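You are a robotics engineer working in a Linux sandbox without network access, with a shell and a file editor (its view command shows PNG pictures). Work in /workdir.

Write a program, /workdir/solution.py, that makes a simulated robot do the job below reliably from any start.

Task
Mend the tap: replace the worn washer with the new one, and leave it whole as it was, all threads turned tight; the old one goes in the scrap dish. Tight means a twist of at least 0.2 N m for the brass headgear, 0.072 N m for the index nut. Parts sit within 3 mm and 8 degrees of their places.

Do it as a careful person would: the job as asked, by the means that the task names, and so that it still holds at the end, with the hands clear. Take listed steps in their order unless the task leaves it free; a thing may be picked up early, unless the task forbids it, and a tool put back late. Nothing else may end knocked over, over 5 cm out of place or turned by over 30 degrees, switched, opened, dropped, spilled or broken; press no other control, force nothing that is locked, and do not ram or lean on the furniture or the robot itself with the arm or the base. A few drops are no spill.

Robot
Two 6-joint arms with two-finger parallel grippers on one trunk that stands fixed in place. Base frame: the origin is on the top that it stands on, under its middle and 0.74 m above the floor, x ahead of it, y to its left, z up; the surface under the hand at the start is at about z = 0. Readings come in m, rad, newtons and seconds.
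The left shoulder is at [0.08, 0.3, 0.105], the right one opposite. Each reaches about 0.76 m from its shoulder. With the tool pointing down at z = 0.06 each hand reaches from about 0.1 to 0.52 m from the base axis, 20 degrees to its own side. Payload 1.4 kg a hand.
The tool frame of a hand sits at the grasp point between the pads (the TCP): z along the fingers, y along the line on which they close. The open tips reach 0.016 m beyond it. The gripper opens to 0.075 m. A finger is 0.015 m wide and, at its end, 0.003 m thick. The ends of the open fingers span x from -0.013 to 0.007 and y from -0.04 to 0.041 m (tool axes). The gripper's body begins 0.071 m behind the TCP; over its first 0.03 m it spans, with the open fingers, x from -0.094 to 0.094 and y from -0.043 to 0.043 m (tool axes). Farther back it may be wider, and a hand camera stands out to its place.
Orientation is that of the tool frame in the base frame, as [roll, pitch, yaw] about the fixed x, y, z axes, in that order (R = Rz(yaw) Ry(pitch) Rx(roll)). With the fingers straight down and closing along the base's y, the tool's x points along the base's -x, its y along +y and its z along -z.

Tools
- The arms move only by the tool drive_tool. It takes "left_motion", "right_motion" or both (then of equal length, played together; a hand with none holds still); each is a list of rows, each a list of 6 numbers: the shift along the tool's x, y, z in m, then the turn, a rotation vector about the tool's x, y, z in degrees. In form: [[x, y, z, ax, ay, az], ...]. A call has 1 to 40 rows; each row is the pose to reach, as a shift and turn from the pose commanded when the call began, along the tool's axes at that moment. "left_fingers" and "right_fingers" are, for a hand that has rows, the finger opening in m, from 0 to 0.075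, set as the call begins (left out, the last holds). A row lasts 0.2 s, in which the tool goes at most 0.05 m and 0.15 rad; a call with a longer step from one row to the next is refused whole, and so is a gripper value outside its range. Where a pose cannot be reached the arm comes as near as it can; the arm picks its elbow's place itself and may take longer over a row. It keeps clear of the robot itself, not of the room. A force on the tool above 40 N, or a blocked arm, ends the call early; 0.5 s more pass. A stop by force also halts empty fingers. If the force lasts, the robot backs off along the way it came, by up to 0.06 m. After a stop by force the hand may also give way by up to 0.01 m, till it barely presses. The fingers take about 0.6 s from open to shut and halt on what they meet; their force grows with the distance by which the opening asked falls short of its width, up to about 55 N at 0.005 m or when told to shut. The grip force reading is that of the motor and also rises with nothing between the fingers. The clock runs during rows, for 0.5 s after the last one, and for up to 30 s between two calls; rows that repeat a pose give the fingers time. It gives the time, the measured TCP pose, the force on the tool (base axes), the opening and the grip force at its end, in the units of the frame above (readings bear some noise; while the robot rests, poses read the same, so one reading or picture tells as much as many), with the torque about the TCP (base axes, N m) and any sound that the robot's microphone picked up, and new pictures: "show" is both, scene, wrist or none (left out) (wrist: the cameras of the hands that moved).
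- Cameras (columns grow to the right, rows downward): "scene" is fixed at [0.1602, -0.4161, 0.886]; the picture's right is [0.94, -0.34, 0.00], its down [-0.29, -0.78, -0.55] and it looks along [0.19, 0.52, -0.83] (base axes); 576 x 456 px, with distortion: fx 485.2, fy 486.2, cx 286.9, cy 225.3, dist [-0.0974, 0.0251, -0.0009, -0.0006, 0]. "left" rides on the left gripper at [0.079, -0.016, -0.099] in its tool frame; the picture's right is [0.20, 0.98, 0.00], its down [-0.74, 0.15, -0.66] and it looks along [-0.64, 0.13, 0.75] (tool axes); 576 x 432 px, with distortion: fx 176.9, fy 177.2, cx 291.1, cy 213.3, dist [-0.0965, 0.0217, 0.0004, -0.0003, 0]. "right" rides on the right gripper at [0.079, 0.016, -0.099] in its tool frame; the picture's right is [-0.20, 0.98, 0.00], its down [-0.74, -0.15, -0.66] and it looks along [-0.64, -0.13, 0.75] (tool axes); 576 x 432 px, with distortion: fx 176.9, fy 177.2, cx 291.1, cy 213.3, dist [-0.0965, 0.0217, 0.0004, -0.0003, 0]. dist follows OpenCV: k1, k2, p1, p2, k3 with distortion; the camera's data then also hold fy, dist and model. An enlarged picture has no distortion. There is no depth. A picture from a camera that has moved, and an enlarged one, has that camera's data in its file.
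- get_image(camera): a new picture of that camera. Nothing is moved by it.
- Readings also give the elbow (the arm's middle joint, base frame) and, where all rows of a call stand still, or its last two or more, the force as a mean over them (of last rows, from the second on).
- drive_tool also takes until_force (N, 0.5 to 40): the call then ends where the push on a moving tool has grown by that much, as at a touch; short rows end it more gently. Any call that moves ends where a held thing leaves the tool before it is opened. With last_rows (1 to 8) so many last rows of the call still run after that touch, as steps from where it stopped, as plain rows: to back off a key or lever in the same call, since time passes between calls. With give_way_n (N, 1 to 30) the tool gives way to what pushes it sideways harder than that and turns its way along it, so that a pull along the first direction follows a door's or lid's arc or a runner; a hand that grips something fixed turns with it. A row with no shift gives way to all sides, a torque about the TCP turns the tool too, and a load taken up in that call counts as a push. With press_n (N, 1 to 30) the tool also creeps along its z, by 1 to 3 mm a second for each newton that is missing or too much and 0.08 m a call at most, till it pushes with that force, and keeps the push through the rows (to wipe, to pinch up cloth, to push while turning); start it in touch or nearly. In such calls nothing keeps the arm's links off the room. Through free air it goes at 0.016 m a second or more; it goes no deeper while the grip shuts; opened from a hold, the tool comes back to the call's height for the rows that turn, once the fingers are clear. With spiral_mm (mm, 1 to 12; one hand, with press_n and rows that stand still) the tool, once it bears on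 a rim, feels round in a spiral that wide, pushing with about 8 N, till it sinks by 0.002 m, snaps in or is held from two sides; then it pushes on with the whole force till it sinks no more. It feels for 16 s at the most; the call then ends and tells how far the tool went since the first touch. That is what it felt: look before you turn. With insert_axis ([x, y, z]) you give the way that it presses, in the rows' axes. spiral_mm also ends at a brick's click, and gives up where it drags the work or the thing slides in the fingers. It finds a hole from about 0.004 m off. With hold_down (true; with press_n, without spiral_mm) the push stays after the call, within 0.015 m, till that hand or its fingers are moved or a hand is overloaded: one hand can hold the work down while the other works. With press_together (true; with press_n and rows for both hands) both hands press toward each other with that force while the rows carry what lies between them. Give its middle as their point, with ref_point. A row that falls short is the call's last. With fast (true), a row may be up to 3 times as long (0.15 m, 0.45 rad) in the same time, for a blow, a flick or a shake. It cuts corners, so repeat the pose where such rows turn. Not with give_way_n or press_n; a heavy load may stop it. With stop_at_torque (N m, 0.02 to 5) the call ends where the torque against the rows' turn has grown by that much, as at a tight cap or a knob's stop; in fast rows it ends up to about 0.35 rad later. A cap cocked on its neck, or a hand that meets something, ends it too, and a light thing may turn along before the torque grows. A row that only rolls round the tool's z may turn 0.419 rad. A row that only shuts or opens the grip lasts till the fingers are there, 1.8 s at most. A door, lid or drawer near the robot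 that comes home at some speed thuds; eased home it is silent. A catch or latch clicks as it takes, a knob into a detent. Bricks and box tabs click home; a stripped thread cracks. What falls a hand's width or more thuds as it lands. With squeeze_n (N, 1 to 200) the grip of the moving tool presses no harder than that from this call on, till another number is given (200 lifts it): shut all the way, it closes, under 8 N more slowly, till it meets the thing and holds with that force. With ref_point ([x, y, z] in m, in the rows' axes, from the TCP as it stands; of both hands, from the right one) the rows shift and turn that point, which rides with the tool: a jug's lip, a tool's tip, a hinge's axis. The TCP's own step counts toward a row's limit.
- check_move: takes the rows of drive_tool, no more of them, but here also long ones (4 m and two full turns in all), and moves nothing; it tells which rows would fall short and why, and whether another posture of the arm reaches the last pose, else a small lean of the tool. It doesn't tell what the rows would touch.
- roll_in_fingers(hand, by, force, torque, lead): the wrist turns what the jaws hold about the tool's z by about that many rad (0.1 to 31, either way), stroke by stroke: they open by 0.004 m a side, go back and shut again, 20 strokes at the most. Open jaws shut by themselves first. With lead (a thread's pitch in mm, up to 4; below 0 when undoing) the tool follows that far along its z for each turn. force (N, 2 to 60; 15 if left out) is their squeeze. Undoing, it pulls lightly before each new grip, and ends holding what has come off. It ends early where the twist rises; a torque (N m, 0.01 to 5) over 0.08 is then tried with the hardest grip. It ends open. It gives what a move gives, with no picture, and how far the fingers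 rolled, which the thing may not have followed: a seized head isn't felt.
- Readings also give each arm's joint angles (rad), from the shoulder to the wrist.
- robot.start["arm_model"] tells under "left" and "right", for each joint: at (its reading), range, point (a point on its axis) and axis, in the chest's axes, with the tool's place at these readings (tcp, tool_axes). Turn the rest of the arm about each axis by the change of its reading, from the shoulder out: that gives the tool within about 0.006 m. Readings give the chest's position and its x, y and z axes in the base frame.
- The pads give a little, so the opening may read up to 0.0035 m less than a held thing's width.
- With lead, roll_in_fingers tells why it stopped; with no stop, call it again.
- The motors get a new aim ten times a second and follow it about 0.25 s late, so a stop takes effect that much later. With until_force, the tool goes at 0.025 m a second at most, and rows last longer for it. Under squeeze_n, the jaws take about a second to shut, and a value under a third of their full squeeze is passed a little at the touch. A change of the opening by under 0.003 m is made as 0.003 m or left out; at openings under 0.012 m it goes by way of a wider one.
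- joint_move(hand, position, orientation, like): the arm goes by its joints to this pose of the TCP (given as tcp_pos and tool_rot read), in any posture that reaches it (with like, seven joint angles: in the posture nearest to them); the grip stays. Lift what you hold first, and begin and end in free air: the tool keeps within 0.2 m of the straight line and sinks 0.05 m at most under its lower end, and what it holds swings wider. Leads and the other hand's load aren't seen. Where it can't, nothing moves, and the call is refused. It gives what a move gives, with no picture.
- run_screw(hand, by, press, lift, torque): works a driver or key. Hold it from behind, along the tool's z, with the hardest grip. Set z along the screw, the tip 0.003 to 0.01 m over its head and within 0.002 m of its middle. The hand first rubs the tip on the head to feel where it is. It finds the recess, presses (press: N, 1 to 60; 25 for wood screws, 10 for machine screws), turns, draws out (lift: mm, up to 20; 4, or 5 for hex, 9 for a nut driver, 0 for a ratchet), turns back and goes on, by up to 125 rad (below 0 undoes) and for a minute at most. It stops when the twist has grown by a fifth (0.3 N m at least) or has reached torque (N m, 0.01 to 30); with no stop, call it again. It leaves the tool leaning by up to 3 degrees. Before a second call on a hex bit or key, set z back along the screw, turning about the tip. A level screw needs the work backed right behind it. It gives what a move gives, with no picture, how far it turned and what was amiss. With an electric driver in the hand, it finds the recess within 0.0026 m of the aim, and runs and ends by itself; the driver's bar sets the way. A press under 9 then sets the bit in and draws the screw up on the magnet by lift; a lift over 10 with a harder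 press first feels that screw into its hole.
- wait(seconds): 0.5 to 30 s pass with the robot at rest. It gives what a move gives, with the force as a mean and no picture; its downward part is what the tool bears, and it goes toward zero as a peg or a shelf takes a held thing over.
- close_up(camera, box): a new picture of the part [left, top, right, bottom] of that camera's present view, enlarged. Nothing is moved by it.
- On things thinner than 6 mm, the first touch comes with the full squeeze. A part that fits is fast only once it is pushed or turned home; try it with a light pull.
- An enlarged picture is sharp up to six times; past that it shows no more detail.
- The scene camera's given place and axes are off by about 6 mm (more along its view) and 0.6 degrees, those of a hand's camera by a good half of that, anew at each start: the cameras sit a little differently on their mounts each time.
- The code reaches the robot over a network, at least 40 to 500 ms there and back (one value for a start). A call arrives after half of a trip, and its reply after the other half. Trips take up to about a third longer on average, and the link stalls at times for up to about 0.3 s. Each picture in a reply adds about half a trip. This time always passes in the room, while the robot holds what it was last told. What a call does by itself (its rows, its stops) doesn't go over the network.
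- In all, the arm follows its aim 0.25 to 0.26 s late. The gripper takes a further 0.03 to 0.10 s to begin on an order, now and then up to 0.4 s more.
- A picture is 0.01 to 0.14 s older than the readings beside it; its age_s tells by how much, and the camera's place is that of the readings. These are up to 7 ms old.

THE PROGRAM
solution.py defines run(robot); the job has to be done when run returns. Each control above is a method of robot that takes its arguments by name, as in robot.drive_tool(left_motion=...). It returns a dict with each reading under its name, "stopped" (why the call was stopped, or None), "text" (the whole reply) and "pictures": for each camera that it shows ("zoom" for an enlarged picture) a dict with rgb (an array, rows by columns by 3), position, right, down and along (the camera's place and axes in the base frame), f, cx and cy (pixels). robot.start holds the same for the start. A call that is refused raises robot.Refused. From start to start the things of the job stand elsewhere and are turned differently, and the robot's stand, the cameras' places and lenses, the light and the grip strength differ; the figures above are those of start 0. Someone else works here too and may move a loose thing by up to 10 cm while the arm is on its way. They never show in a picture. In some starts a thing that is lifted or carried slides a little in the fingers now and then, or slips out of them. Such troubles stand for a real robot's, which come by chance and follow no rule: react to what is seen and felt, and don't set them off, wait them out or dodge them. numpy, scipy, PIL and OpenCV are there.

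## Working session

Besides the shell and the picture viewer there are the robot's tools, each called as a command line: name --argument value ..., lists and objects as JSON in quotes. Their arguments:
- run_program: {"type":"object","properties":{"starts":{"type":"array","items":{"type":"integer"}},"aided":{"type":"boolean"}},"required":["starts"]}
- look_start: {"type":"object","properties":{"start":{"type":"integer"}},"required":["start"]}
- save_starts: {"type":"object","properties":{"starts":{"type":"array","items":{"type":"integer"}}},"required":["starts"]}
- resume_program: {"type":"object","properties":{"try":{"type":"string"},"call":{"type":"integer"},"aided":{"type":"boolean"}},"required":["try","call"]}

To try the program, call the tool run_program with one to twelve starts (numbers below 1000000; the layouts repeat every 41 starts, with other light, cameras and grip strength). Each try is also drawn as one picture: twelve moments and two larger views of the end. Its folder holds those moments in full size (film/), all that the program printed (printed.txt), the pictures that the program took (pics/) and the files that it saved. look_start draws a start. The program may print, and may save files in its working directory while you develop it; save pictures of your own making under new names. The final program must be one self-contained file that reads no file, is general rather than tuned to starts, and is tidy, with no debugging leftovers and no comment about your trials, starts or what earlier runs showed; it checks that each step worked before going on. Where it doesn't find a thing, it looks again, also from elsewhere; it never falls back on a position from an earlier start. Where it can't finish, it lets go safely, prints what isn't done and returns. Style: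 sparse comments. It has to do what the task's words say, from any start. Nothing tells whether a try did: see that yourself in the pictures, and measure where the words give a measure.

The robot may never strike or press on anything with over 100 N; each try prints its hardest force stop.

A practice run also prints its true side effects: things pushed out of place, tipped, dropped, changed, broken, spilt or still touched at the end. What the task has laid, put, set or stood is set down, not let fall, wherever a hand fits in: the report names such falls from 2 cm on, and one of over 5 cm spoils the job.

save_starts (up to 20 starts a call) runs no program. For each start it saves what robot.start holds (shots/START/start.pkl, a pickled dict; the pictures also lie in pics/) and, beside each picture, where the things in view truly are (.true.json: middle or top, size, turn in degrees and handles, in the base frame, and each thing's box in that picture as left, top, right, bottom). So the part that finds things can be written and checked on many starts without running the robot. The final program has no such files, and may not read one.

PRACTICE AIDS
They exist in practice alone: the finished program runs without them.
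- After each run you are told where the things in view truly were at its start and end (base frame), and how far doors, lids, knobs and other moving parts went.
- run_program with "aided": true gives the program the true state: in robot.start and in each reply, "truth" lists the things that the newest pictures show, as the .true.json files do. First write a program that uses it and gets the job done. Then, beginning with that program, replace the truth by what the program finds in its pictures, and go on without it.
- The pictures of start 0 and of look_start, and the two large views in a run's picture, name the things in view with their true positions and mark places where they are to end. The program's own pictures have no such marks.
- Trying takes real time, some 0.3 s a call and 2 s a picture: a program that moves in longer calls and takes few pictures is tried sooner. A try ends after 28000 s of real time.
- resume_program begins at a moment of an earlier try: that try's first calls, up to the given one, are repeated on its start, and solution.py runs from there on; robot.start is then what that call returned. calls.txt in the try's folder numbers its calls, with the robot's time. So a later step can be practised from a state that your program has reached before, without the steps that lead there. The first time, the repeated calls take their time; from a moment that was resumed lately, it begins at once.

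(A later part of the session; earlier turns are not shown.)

run_program --starts '[27,28,29,30,31,32,33]'

```text
start 27: the program ran to its end; ended at 580 s after 279 calls; force stops 0; side effects: none; picture: runs/052_start27/film.png
truly, at the start (base frame, m): new washer middle [0.337, 0.038, 0.029], turned 15.0 degrees; brass headgear middle [0.325, 0.15, 0.1], turned -90.0 degrees; chrome shroud middle [0.325, 0.15, 0.086], turned -90.0 degrees; cross handle middle [0.325, 0.15, 0.121], turned -90.0 degrees; index nut middle [0.325, 0.15, 0.139], turned -90.0 degrees; tap scrap top [0.325, 0.325, 0.013], turned -90.0 degrees; red shorts middle [0.362, -0.245, 0.033], its own corners (two of the hem, then the upper outer ends) [[0.313, -0.234, 0.001], [0.319, -0.352, 0.001], [0.428, -0.364, 0.004], [0.454, -0.216, 0.003]], the middle of its top edge [0.383, -0.321, 0.001], 18% lying open; scrap dish middle [0.325, 0.325, 0.02], turned -90.0 degrees; spare tap body middle [0.308, 0.15, 0.039], turned -90.0 degrees; tap mending board middle [0.295, 0.15, 0.005], turned -90.0 degrees; tap leaflet middle [0.606, 0.219, 0.133], turned -91.0 degrees; tea towel middle [0.672, -0.211, 0.191], its own corners [[0.806, -0.2, 0.088], [0.561, -0.2, 0.066], [0.543, -0.222, 0.082], [0.783, -0.216, 0.065]], 10% lying open; teal t-shirt middle [0.369, 0.575, 0.035], its own corners (two of the hem, then the upper outer ends) [[0.288, 0.58, 0.002], [0.364, 0.598, 0.001], [0.385, 0.477, 0.001], [0.308, 0.648, 0.003]], the middle of its top edge [0.461, 0.522, 0.002], 17% lying open; tea towel middle [0.734, -0.209, -0.104], its own corners [[0.877, -0.199, -0.205], [0.611, -0.196, -0.229], [0.592, -0.215, -0.205], [0.863, -0.218, -0.225]], 10% lying open
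truly, at the end (base frame, m): brass headgear middle [0.325, 0.15, 0.1], turned -66.0 degrees; chrome shroud middle [0.325, 0.15, 0.086], turned -66.0 degrees; cross handle middle [0.325, 0.15, 0.121], turned -90.0 degrees; marker ring middle [0.325, 0.15, 0.129], turned -90.0 degrees; index nut middle [0.325, 0.15, 0.139], turned -122.0 degrees; worn washer middle [0.324, 0.324, 0.033], turned -56.0 degrees; tap scrap top [0.325, 0.325, 0.013], turned -90.0 degrees; spare tap body middle [0.308, 0.15, 0.039], turned -90.0 degrees; tap mending board middle [0.295, 0.15, 0.005], turned -90.0 degrees; red shorts middle [0.362, -0.245, 0.033], its own corners (two of the hem, then the upper outer ends) [[0.313, -0.234, 0.001], [0.319, -0.352, 0.001], [0.428, -0.364, 0.004], [0.454, -0.216, 0.003]], the middle of its top edge [0.383, -0.321, 0.001], 18% lying open; scrap dish middle [0.325, 0.325, 0.02], turned -90.0 degrees; tap leaflet middle [0.606, 0.219, 0.133], turned -91.0 degrees; tea towel middle [0.672, -0.211, 0.191], its own corners [[0.806, -0.2, 0.088], [0.561, -0.2, 0.066], [0.543, -0.222, 0.082], [0.783, -0.216, 0.065]], 10% lying open

start 28: the program ran to its end; ended at 629 s after 288 calls; force stops 0; side effects: none; picture: runs/052_start28/film.png
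truly, at the start (base frame, m): new washer middle [0.371, 0.0, 0.029], turned 144.0 degrees; brass headgear middle [0.325, 0.2, 0.1], turned -90.0 degrees; chrome shroud middle [0.325, 0.2, 0.086], turned -90.0 degrees; cross handle middle [0.325, 0.2, 0.121], turned -90.0 degrees; marker ring middle [0.325, 0.2, 0.129], turned -90.0 degrees; index nut middle [0.325, 0.2, 0.139], turned -90.0 degrees; tap scrap top [0.325, 0.375, 0.013], turned -90.0 degrees; red shorts middle [0.362, -0.195, 0.033], its own corners (two of the hem, then the upper outer ends) [[0.313, -0.184, 0.001], [0.319, -0.302, 0.001], [0.428, -0.314, 0.004], [0.454, -0.166, 0.003]], the middle of its top edge [0.383, -0.271, 0.001], 18% lying open; scrap dish middle [0.325, 0.375, 0.02], turned -90.0 degrees; spare tap body middle [0.308, 0.2, 0.039], turned -90.0 degrees; tap mending board middle [0.295, 0.2, 0.005], turned -90.0 degrees; tap leaflet middle [0.602, 0.135, 0.133], turned -86.0 degrees; tea towel middle [0.672, -0.161, 0.191], its own corners [[0.806, -0.15, 0.088], [0.561, -0.15, 0.066], [0.543, -0.172, 0.082], [0.783, -0.166, 0.065]], 10% lying open; teal t-shirt middle [0.369, 0.625, 0.035], its own corners (two of the hem, then the upper outer ends) [[0.288, 0.63, 0.002], [0.364, 0.648, 0.001], [0.385, 0.527, 0.001], [0.308, 0.698, 0.003]], the middle of its top edge [0.461, 0.572, 0.002], 17% lying open; tea towel middle [0.734, -0.159, -0.104], its own corners [[0.877, -0.149, -0.205], [0.611, -0.146, -0.229], [0.592, -0.165, -0.205], [0.863, -0.168, -0.225]], 10% lying open
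truly, at the end (base frame, m): brass headgear middle [0.325, 0.2, 0.1], turned -66.0 degrees; chrome shroud middle [0.325, 0.201, 0.086], turned -65.0 degrees; cross handle middle [0.325, 0.2, 0.121], turned -89.0 degrees; marker ring middle [0.325, 0.2, 0.129], turned -89.0 degrees; index nut middle [0.325, 0.2, 0.139], turned -120.0 degrees; worn washer middle [0.324, 0.376, 0.033], turned -54.0 degrees; tap scrap top [0.325, 0.375, 0.013], turned -90.0 degrees; spare tap body middle [0.308, 0.2, 0.039], turned -90.0 degrees; tap mending board middle [0.295, 0.2, 0.005], turned -90.0 degrees; scrap dish middle [0.325, 0.375, 0.02], turned -90.0 degrees; red shorts middle [0.362, -0.195, 0.033], its own corners (two of the hem, then the upper outer ends) [[0.313, -0.184, 0.001], [0.319, -0.302, 0.001], [0.428, -0.314, 0.004], [0.454, -0.166, 0.003]], the middle of its top edge [0.383, -0.271, 0.001], 18% lying open; tap leaflet middle [0.602, 0.135, 0.133], turned -86.0 degrees; tea towel middle [0.672, -0.161, 0.191], its own corners [[0.806, -0.15, 0.088], [0.561, -0.15, 0.066], [0.543, -0.172, 0.082], [0.783, -0.166, 0.065]], 10% lying open

start 29: the program ran to its end; ended at 709 s after 362 calls; force stops 0; side effects: none; picture: runs/052_start29/film.png
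truly, at the start (base frame, m): new washer middle [0.434, -0.115, 0.029], turned -151.0 degrees; brass headgear middle [0.375, 0.1, 0.1], turned -90.0 degrees; chrome shroud middle [0.375, 0.1, 0.086], turned -90.0 degrees; cross handle middle [0.375, 0.1, 0.121], turned -90.0 degrees; marker ring middle [0.375, 0.1, 0.129], turned -90.0 degrees; index nut middle [0.375, 0.1, 0.139], turned -90.0 degrees; tap scrap top [0.375, 0.275, 0.013], turned -90.0 degrees; red shorts middle [0.412, -0.294, 0.033], its own corners (two of the hem, then the upper outer ends) [[0.363, -0.284, 0.001], [0.369, -0.402, 0.001], [0.478, -0.414, 0.004], [0.504, -0.266, 0.003]], the middle of its top edge [0.433, -0.371, 0.001], 18% lying open; scrap dish middle [0.375, 0.275, 0.02], turned -90.0 degrees; spare tap body middle [0.358, 0.1, 0.039], turned -90.0 degrees; tap mending board middle [0.345, 0.1, 0.005], turned -90.0 degrees; teal t-shirt middle [0.419, 0.525, 0.035], its own corners (two of the hem, then the upper outer ends) [[0.338, 0.53, 0.002], [0.414, 0.548, 0.001], [0.435, 0.427, 0.001], [0.358, 0.598, 0.003]], the middle of its top edge [0.511, 0.472, 0.002], 17% lying open; tea towel middle [0.722, -0.261, 0.191], its own corners [[0.856, -0.25, 0.088], [0.611, -0.25, 0.066], [0.593, -0.272, 0.082], [0.833, -0.266, 0.065]], 10% lying open; tap leaflet middle [0.665, 0.048, 0.133], turned -87.0 degrees
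truly, at the end (base frame, m): brass headgear middle [0.375, 0.1, 0.1], turned -65.0 degrees; chrome shroud middle [0.375, 0.1, 0.086], turned -65.0 degrees; cross handle middle [0.375, 0.1, 0.121], turned -89.0 degrees; marker ring middle [0.375, 0.1, 0.129], turned -89.0 degrees; index nut middle [0.375, 0.1, 0.139], turned -116.0 degrees; worn washer middle [0.374, 0.273, 0.033], turned -63.0 degrees; tap scrap top [0.375, 0.275, 0.013], turned -90.0 degrees; spare tap body middle [0.358, 0.1, 0.039], turned -90.0 degrees; tap mending board middle [0.345, 0.1, 0.005], turned -90.0 degrees; scrap dish middle [0.375, 0.275, 0.02], turned -90.0 degrees; red shorts middle [0.412, -0.295, 0.033], its own corners (two of the hem, then the upper outer ends) [[0.363, -0.284, 0.001], [0.369, -0.402, 0.001], [0.478, -0.414, 0.004], [0.504, -0.266, 0.003]], the middle of its top edge [0.433, -0.371, 0.001], 18% lying open; tap leaflet middle [0.665, 0.048, 0.133], turned -87.0 degrees; tea towel middle [0.722, -0.261, 0.191], its own corners [[0.856, -0.25, 0.088], [0.611, -0.25, 0.066], [0.593, -0.272, 0.082], [0.833, -0.266, 0.065]], 10% lying open

start 30: the program ran to its end; ended at 594 s after 289 calls; force stops 0; side effects: none; picture: runs/052_start30/film.png
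truly, at the start (base frame, m): new washer middle [0.296, -0.125, 0.029], turned 144.0 degrees; brass headgear middle [0.375, 0.1, 0.1], turned -90.0 degrees; chrome shroud middle [0.375, 0.1, 0.086], turned -90.0 degrees; cross handle middle [0.375, 0.1, 0.121], turned -90.0 degrees; marker ring middle [0.375, 0.1, 0.129], turned -90.0 degrees; index nut middle [0.375, 0.1, 0.139], turned -90.0 degrees; tap scrap top [0.375, 0.275, 0.013], turned -90.0 degrees; red shorts middle [0.411, -0.294, 0.033], its own corners (two of the hem, then the upper outer ends) [[0.363, -0.284, 0.001], [0.369, -0.402, 0.001], [0.478, -0.414, 0.005], [0.504, -0.266, 0.003]], the middle of its top edge [0.433, -0.371, 0.001], 18% lying open; scrap dish middle [0.375, 0.275, 0.02], turned -90.0 degrees; spare tap body middle [0.358, 0.1, 0.039], turned -90.0 degrees; tap mending board middle [0.345, 0.1, 0.005], turned -90.0 degrees; teal t-shirt middle [0.419, 0.525, 0.035], its own corners (two of the hem, then the upper outer ends) [[0.338, 0.53, 0.002], [0.414, 0.548, 0.001], [0.435, 0.427, 0.001], [0.358, 0.598, 0.003]], the middle of its top edge [0.511, 0.472, 0.002], 17% lying open; tea towel middle [0.722, -0.261, 0.191], its own corners [[0.856, -0.25, 0.088], [0.611, -0.25, 0.066], [0.593, -0.272, 0.082], [0.833, -0.266, 0.065]], 10% lying open; tap leaflet middle [0.661, 0.064, 0.133], turned -93.0 degrees; tea towel middle [0.784, -0.259, -0.104], its own corners [[0.927, -0.249, -0.205], [0.661, -0.246, -0.229], [0.642, -0.265, -0.205], [0.913, -0.268, -0.225]], 10% lying open
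truly, at the end (base frame, m): brass headgear middle [0.375, 0.1, 0.1], turned -65.0 degrees; chrome shroud middle [0.375, 0.1, 0.086], turned -65.0 degrees; cross handle middle [0.375, 0.1, 0.121], turned -89.0 degrees; marker ring middle [0.375, 0.1, 0.129], turned -89.0 degrees; index nut middle [0.375, 0.1, 0.139], turned -102.0 degrees; worn washer middle [0.376, 0.275, 0.033], turned -63.0 degrees; tap scrap top [0.375, 0.275, 0.013], turned -90.0 degrees; spare tap body middle [0.358, 0.1, 0.039], turned -90.0 degrees; tap mending board middle [0.345, 0.1, 0.005], turned -90.0 degrees; scrap dish middle [0.375, 0.275, 0.02], turned -90.0 degrees; red shorts middle [0.411, -0.295, 0.033], its own corners (two of the hem, then the upper outer ends) [[0.363, -0.284, 0.001], [0.369, -0.402, 0.001], [0.478, -0.414, 0.005], [0.504, -0.266, 0.003]], the middle of its top edge [0.433, -0.371, 0.001], 18% lying open; tap leaflet middle [0.661, 0.064, 0.133], turned -93.0 degrees; tea towel middle [0.722, -0.261, 0.191], its own corners [[0.856, -0.25, 0.088], [0.611, -0.25, 0.066], [0.593, -0.272, 0.082], [0.833, -0.266, 0.065]], 10% lying open

start 31: the program ran to its end; ended at 614 s after 288 calls; force stops 0; side effects: none; picture: runs/052_start31/film.png
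truly, at the start (base frame, m): new washer middle [0.394, 0.002, 0.029], turned -155.0 degrees; brass headgear middle [0.375, 0.2, 0.1], turned -90.0 degrees; chrome shroud middle [0.375, 0.2, 0.086], turned -90.0 degrees; cross handle middle [0.375, 0.2, 0.121], turned -90.0 degrees; marker ring middle [0.375, 0.2, 0.129], turned -90.0 degrees; index nut middle [0.375, 0.2, 0.139], turned -90.0 degrees; tap scrap top [0.375, 0.375, 0.013], turned -90.0 degrees; red shorts middle [0.412, -0.195, 0.033], its own corners (two of the hem, then the upper outer ends) [[0.363, -0.184, 0.001], [0.369, -0.302, 0.001], [0.478, -0.314, 0.004], [0.504, -0.166, 0.003]], the middle of its top edge [0.433, -0.271, 0.001], 18% lying open; scrap dish middle [0.375, 0.375, 0.02], turned -90.0 degrees; spare tap body middle [0.358, 0.2, 0.039], turned -90.0 degrees; tap mending board middle [0.345, 0.2, 0.005], turned -90.0 degrees; tap leaflet middle [0.675, 0.261, 0.133], turned -93.0 degrees; teal t-shirt middle [0.419, 0.625, 0.035], its own corners (two of the hem, then the upper outer ends) [[0.338, 0.63, 0.002], [0.414, 0.648, 0.001], [0.435, 0.527, 0.001], [0.358, 0.698, 0.003]], the middle of its top edge [0.511, 0.572, 0.002], 17% lying open; tea towel middle [0.722, -0.161, 0.191], its own corners [[0.856, -0.15, 0.088], [0.611, -0.15, 0.066], [0.593, -0.172, 0.082], [0.833, -0.166, 0.065]], 10% lying open
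truly, at the end (base frame, m): brass headgear middle [0.375, 0.2, 0.1], turned -65.0 degrees; chrome shroud middle [0.375, 0.2, 0.086], turned -65.0 degrees; cross handle middle [0.375, 0.2, 0.121], turned -92.0 degrees; marker ring middle [0.375, 0.2, 0.129], turned -92.0 degrees; index nut middle [0.375, 0.2, 0.139], turned -125.0 degrees; worn washer middle [0.373, 0.373, 0.033], turned -59.0 degrees; tap scrap top [0.375, 0.375, 0.013], turned -90.0 degrees; spare tap body middle [0.358, 0.2, 0.039], turned -90.0 degrees; tap mending board middle [0.345, 0.2, 0.005], turned -90.0 degrees; scrap dish middle [0.375, 0.375, 0.02], turned -90.0 degrees; red shorts middle [0.412, -0.195, 0.033], its own corners (two of the hem, then the upper outer ends) [[0.363, -0.184, 0.001], [0.369, -0.302, 0.001], [0.478, -0.314, 0.004], [0.504, -0.166, 0.003]], the middle of its top edge [0.433, -0.271, 0.001], 18% lying open; tap leaflet middle [0.675, 0.261, 0.133], turned -93.0 degrees

start 32: the program ran to its end; ended at 559 s after 286 calls; force stops 0; side effects: none; picture: runs/052_start32/film.png
truly, at the start (base frame, m): chrome shroud middle [0.325, 0.15, 0.086], turned -90.0 degrees; cross handle middle [0.325, 0.15, 0.121], turned -90.0 degrees; marker ring middle [0.325, 0.15, 0.129], turned -90.0 degrees; index nut middle [0.325, 0.15, 0.139], turned -90.0 degrees; tap scrap top [0.325, 0.325, 0.013], turned -90.0 degrees; red shorts middle [0.362, -0.245, 0.033], its own corners (two of the hem, then the upper outer ends) [[0.313, -0.234, 0.001], [0.319, -0.352, 0.001], [0.428, -0.364, 0.004], [0.454, -0.216, 0.003]], the middle of its top edge [0.383, -0.321, 0.001], 18% lying open; scrap dish middle [0.325, 0.325, 0.02], turned -90.0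 degrees; spare tap body middle [0.308, 0.15, 0.039], turned -90.0 degrees; tap mending board middle [0.295, 0.15, 0.005], turned -90.0 degrees; tap leaflet middle [0.62, 0.192, 0.133], turned -84.0 degrees; tea towel middle [0.672, -0.211, 0.191], its own corners [[0.806, -0.2, 0.088], [0.561, -0.2, 0.066], [0.543, -0.222, 0.082], [0.783, -0.216, 0.065]], 10% lying open; teal t-shirt middle [0.369, 0.575, 0.035], its own corners (two of the hem, then the upper outer ends) [[0.288, 0.58, 0.002], [0.364, 0.598, 0.001], [0.385, 0.477, 0.001], [0.308, 0.648, 0.003]], the middle of its top edge [0.461, 0.522, 0.002], 17% lying open; tea towel middle [0.734, -0.209, -0.104], its own corners [[0.877, -0.199, -0.205], [0.611, -0.196, -0.229], [0.592, -0.215, -0.205], [0.863, -0.218, -0.225]], 10% lying open
truly, at the end (base frame, m): brass headgear middle [0.325, 0.15, 0.1], turned -66.0 degrees; chrome shroud middle [0.325, 0.15, 0.086], turned -66.0 degrees; cross handle middle [0.325, 0.15, 0.121], turned -89.0 degrees; marker ring middle [0.325, 0.15, 0.129], turned -89.0 degrees; index nut middle [0.325, 0.15, 0.139], turned -121.0 degrees; worn washer middle [0.322, 0.323, 0.033], turned -56.0 degrees; tap scrap top [0.325, 0.325, 0.013], turned -90.0 degrees; spare tap body middle [0.308, 0.15, 0.039], turned -90.0 degrees; tap mending board middle [0.295, 0.15, 0.005], turned -90.0 degrees; red shorts middle [0.362, -0.245, 0.033], its own corners (two of the hem, then the upper outer ends) [[0.313, -0.234, 0.001], [0.319, -0.352, 0.001], [0.428, -0.364, 0.004], [0.454, -0.216, 0.003]], the middle of its top edge [0.383, -0.321, 0.001], 18% lying open; scrap dish middle [0.325, 0.325, 0.02], turned -90.0 degrees; tap leaflet middle [0.62, 0.192, 0.133], turned -84.0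 degrees; tea towel middle [0.672, -0.211, 0.191], its own corners [[0.806, -0.2, 0.088], [0.561, -0.2, 0.066], [0.543, -0.222, 0.082], [0.783, -0.216, 0.065]], 10% lying open

start 33: the program ran to its end; ended at 650 s after 343 calls; force stops 0; side effects: none; picture: runs/052_start33/film.png
truly, at the start (base frame, m): new washer middle [0.446, -0.061, 0.029], turned -75.0 degrees; brass headgear middle [0.375, 0.15, 0.1], turned -90.0 degrees; chrome shroud middle [0.375, 0.15, 0.086], turned -90.0 degrees; cross handle middle [0.375, 0.15, 0.121], turned -90.0 degrees; marker ring middle [0.375, 0.15, 0.129], turned -90.0 degrees; index nut middle [0.375, 0.15, 0.139], turned -90.0 degrees; tap scrap top [0.375, 0.325, 0.013], turned -90.0 degrees; red shorts middle [0.412, -0.245, 0.033], its own corners (two of the hem, then the upper outer ends) [[0.363, -0.234, 0.001], [0.369, -0.352, 0.001], [0.478, -0.364, 0.004], [0.504, -0.216, 0.003]], the middle of its top edge [0.433, -0.321, 0.001], 18% lying open; scrap dish middle [0.375, 0.325, 0.02], turned -90.0 degrees; spare tap body middle [0.358, 0.15, 0.039], turned -90.0 degrees; tap mending board middle [0.345, 0.15, 0.005], turned -90.0 degrees; teal t-shirt middle [0.419, 0.575, 0.035], its own corners (two of the hem, then the upper outer ends) [[0.338, 0.58, 0.002], [0.414, 0.598, 0.001], [0.435, 0.477, 0.001], [0.358, 0.648, 0.003]], the middle of its top edge [0.511, 0.522, 0.002], 17% lying open; tap leaflet middle [0.685, 0.156, 0.133], turned -97.0 degrees; tea towel middle [0.722, -0.211, 0.191], its own corners [[0.856, -0.2, 0.088], [0.611, -0.2, 0.066], [0.593, -0.222, 0.082], [0.833, -0.216, 0.065]], 10% lying open
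truly, at the end (base frame, m): brass headgear middle [0.375, 0.15, 0.1], turned -66.0 degrees; chrome shroud middle [0.374, 0.15, 0.086], turned -70.0 degrees; cross handle middle [0.375, 0.15, 0.121], turned -90.0 degrees; marker ring middle [0.375, 0.15, 0.129], turned -91.0 degrees; index nut middle [0.375, 0.15, 0.139], turned -111.0 degrees; worn washer middle [0.373, 0.325, 0.033], turned -65.0 degrees; tap scrap top [0.375, 0.325, 0.013], turned -90.0 degrees; spare tap body middle [0.358, 0.15, 0.039], turned -90.0 degrees; tap mending board middle [0.345, 0.15, 0.005], turned -90.0 degrees; scrap dish middle [0.375, 0.325, 0.02], turned -90.0 degrees; red shorts middle [0.412, -0.245, 0.033], its own corners (two of the hem, then the upper outer ends) [[0.363, -0.234, 0.001], [0.369, -0.352, 0.001], [0.478, -0.364, 0.004], [0.504, -0.216, 0.003]], the middle of its top edge [0.433, -0.321, 0.001], 18% lying open; tap leaflet middle [0.685, 0.156, 0.133], turned -97.0 degrees; tea towel middle [0.722, -0.211, 0.191], its own corners [[0.856, -0.2, 0.088], [0.611, -0.2, 0.066], [0.593, -0.222, 0.082], [0.833, -0.216, 0.065]], 10% lying open
```

```bash
cd /workdir && cmp solution.py solution_v9.py && for s in 27 28 29 30 31 32 33; do echo "== $s: printed: $(cat runs/052_start$s/printed.txt | head -3)"; wc -l < runs/052_start$s/calls.txt; grep -ciE "thud|crack|slip|left the|leant|stopped" runs/052_start$s/calls.txt; done; head -5 runs/052_start29/calls.txt | cut -c1-200; ls runs/052_start29 runs/052_start29/film | head -30
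```

```text
== 27: printed: 
279
0
== 28: printed: 
288
0
== 29: printed: 
362
0
== 30: printed: 
289
0
== 31: printed: 
288
0
== 32: printed: 
286
0
== 33: printed: 
343
0
1 0.8 s joint_move
2 3.4 s drive_tool
3 4.3 s joint_move
4 6.8 s drive_tool
5 9.5 s drive_tool
runs/052_start29:
calls.txt
film
film.png
pics
printed.txt
solution.py

runs/052_start29/film:
00_0s.png
01_27s.png
02_49s.png
03_87s.png
04_128s.png
05_167s.png
06_233s.png
07_293s.png
08_407s.png
09_565s.png
10_629s.png
11_709s.png
```

View /workdir/runs/052_start29/film.png

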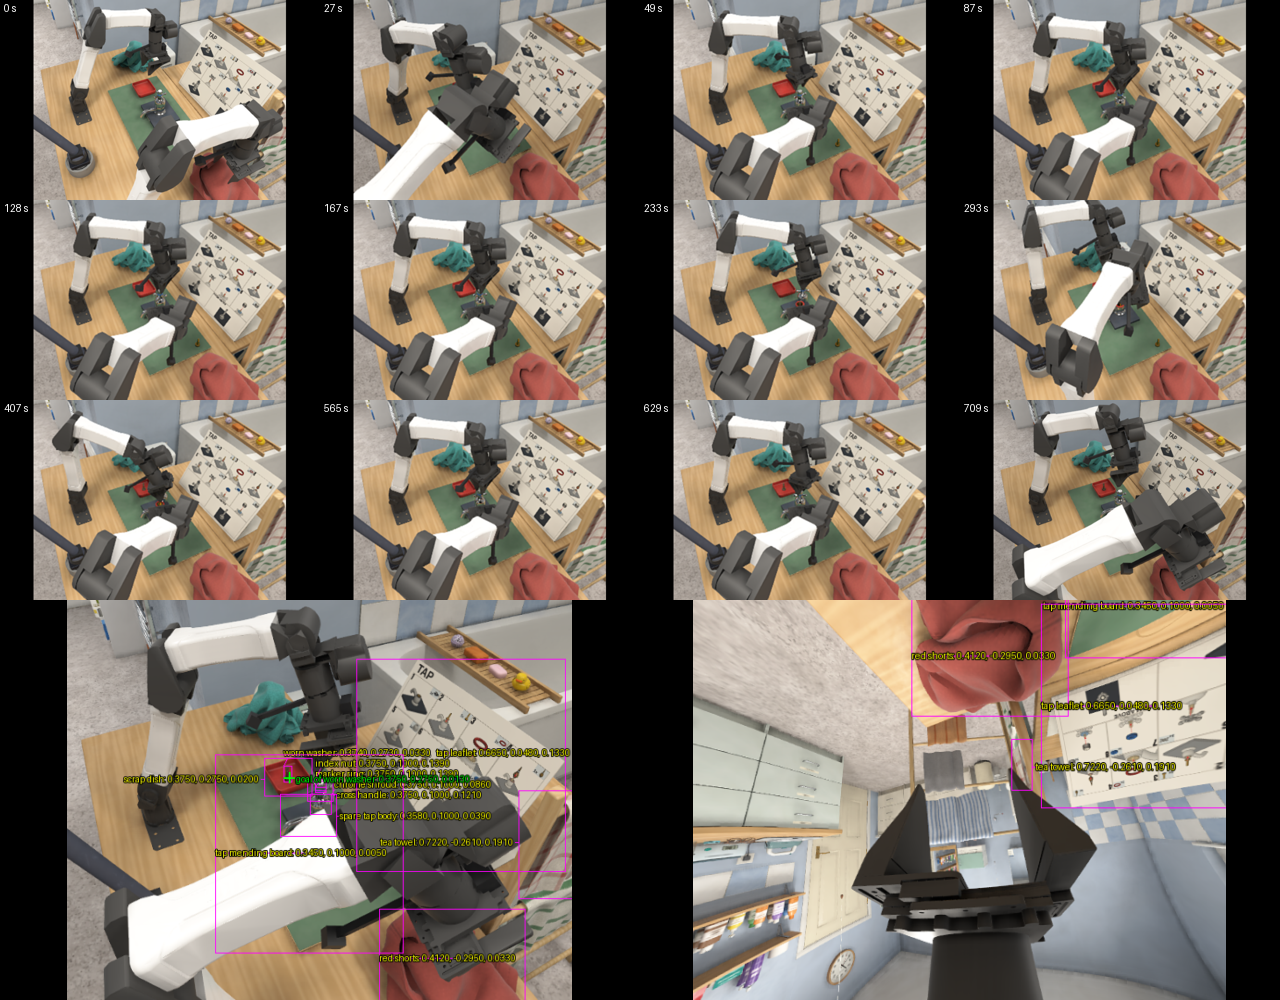

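```bash
cd /workdir && cat > sheet.py <<'EOF'
import sys,glob,cv2,numpy as np,os
d=sys.argv[1]; lo,hi=int(sys.argv[2]),int(sys.argv[3]); out=sys.argv[4]
fs=sorted(glob.glob(d+'/pics/*.png'))
sel=[f for f in fs if lo<=int(os.path.basename(f).split('_')[0])<=hi]
T=[]
for f in sel:
    im=cv2.resize(cv2.imread(f),(200,150),interpolation=cv2.INTER_AREA)
    cv2.putText(im,os.path.basename(f)[:-4],(2,12),0,0.42,(0,255,255),1); T.append(im)
n=8
while len(T)%n: T.append(np.zeros_like(T[0]))
cv2.imwrite(out,np.vstack([np.hstack(T[i:i+n]) for i in range(0,len(T),n)]))
print(len(fs),len(sel))
EOF
for s in 27 29 33; do echo "== $s"; awk '{printf "%s", ($4=="drive_tool")?".":($4=="get_image")?"G":($4=="close_up")?"z":($4=="check_move")?"c":"J"}' runs/052_start$s/calls.txt; echo; done; ls runs/052_start29/pics | grep png | tr '\n' ' ' | cut -c1-400; python sheet.py runs/052_start29 0 999 views/s29.png; python sheet.py runs/052_start33 0 999 views/s33.png
```

```text
== 27
J.J..G..z...z...G..G.G............................................................z.z.G.......z..G.....z..G..G....Gz....Gz...Gz.......G..Gz.G....z......z..Gzz...Gz..........Gz.G...z...z..z...zz.G..........................................zz....z....z....z....z..G...........Gz....
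== 29
J.J...GGG..GGG.G..z...G..G.G....................................................................z.z.G........z..G......z..G..G.........Gz....Gz.Gzc...Gz...................G..Gz.G..........z...z..........z.....z..........z..Gzz...Gz........Gz.G......z..z..........zz.G..................................................zz....z....z.....z......z..G...........Gz....
== 33
J.J..G..z...G..G.G............................................................z.J.z.G.G.......z...z.G.....z..G.......z..G..G....Gz....Gz.Gzc...Gz.............G..Gz.G..........z..........z..z.......z..Gzz...Gz..............Gz.G..........z..z..z.....zz.G...................................................zz....z....z....z....z..G.........Gz....
000_left.png 000_right.png 000_scene.png 009_scene.png 010_left.png 011_right.png 015_scene.png 016_left.png 017_right.png 019_left.png 023_zoom.png 029_right.png 033_left.png 035_left.png 126_zoom.png 128_zoom.png 130_left.png 140_zoom.png 144_left.png 152_zoom.png 155_left.png 158_left.png 169_left.png 170_zoom.png 176_left.png 177_zoom.png 179_left.png 180_zoom.png 186_left.png 187_zoom.png 209
61 61
59 59
```

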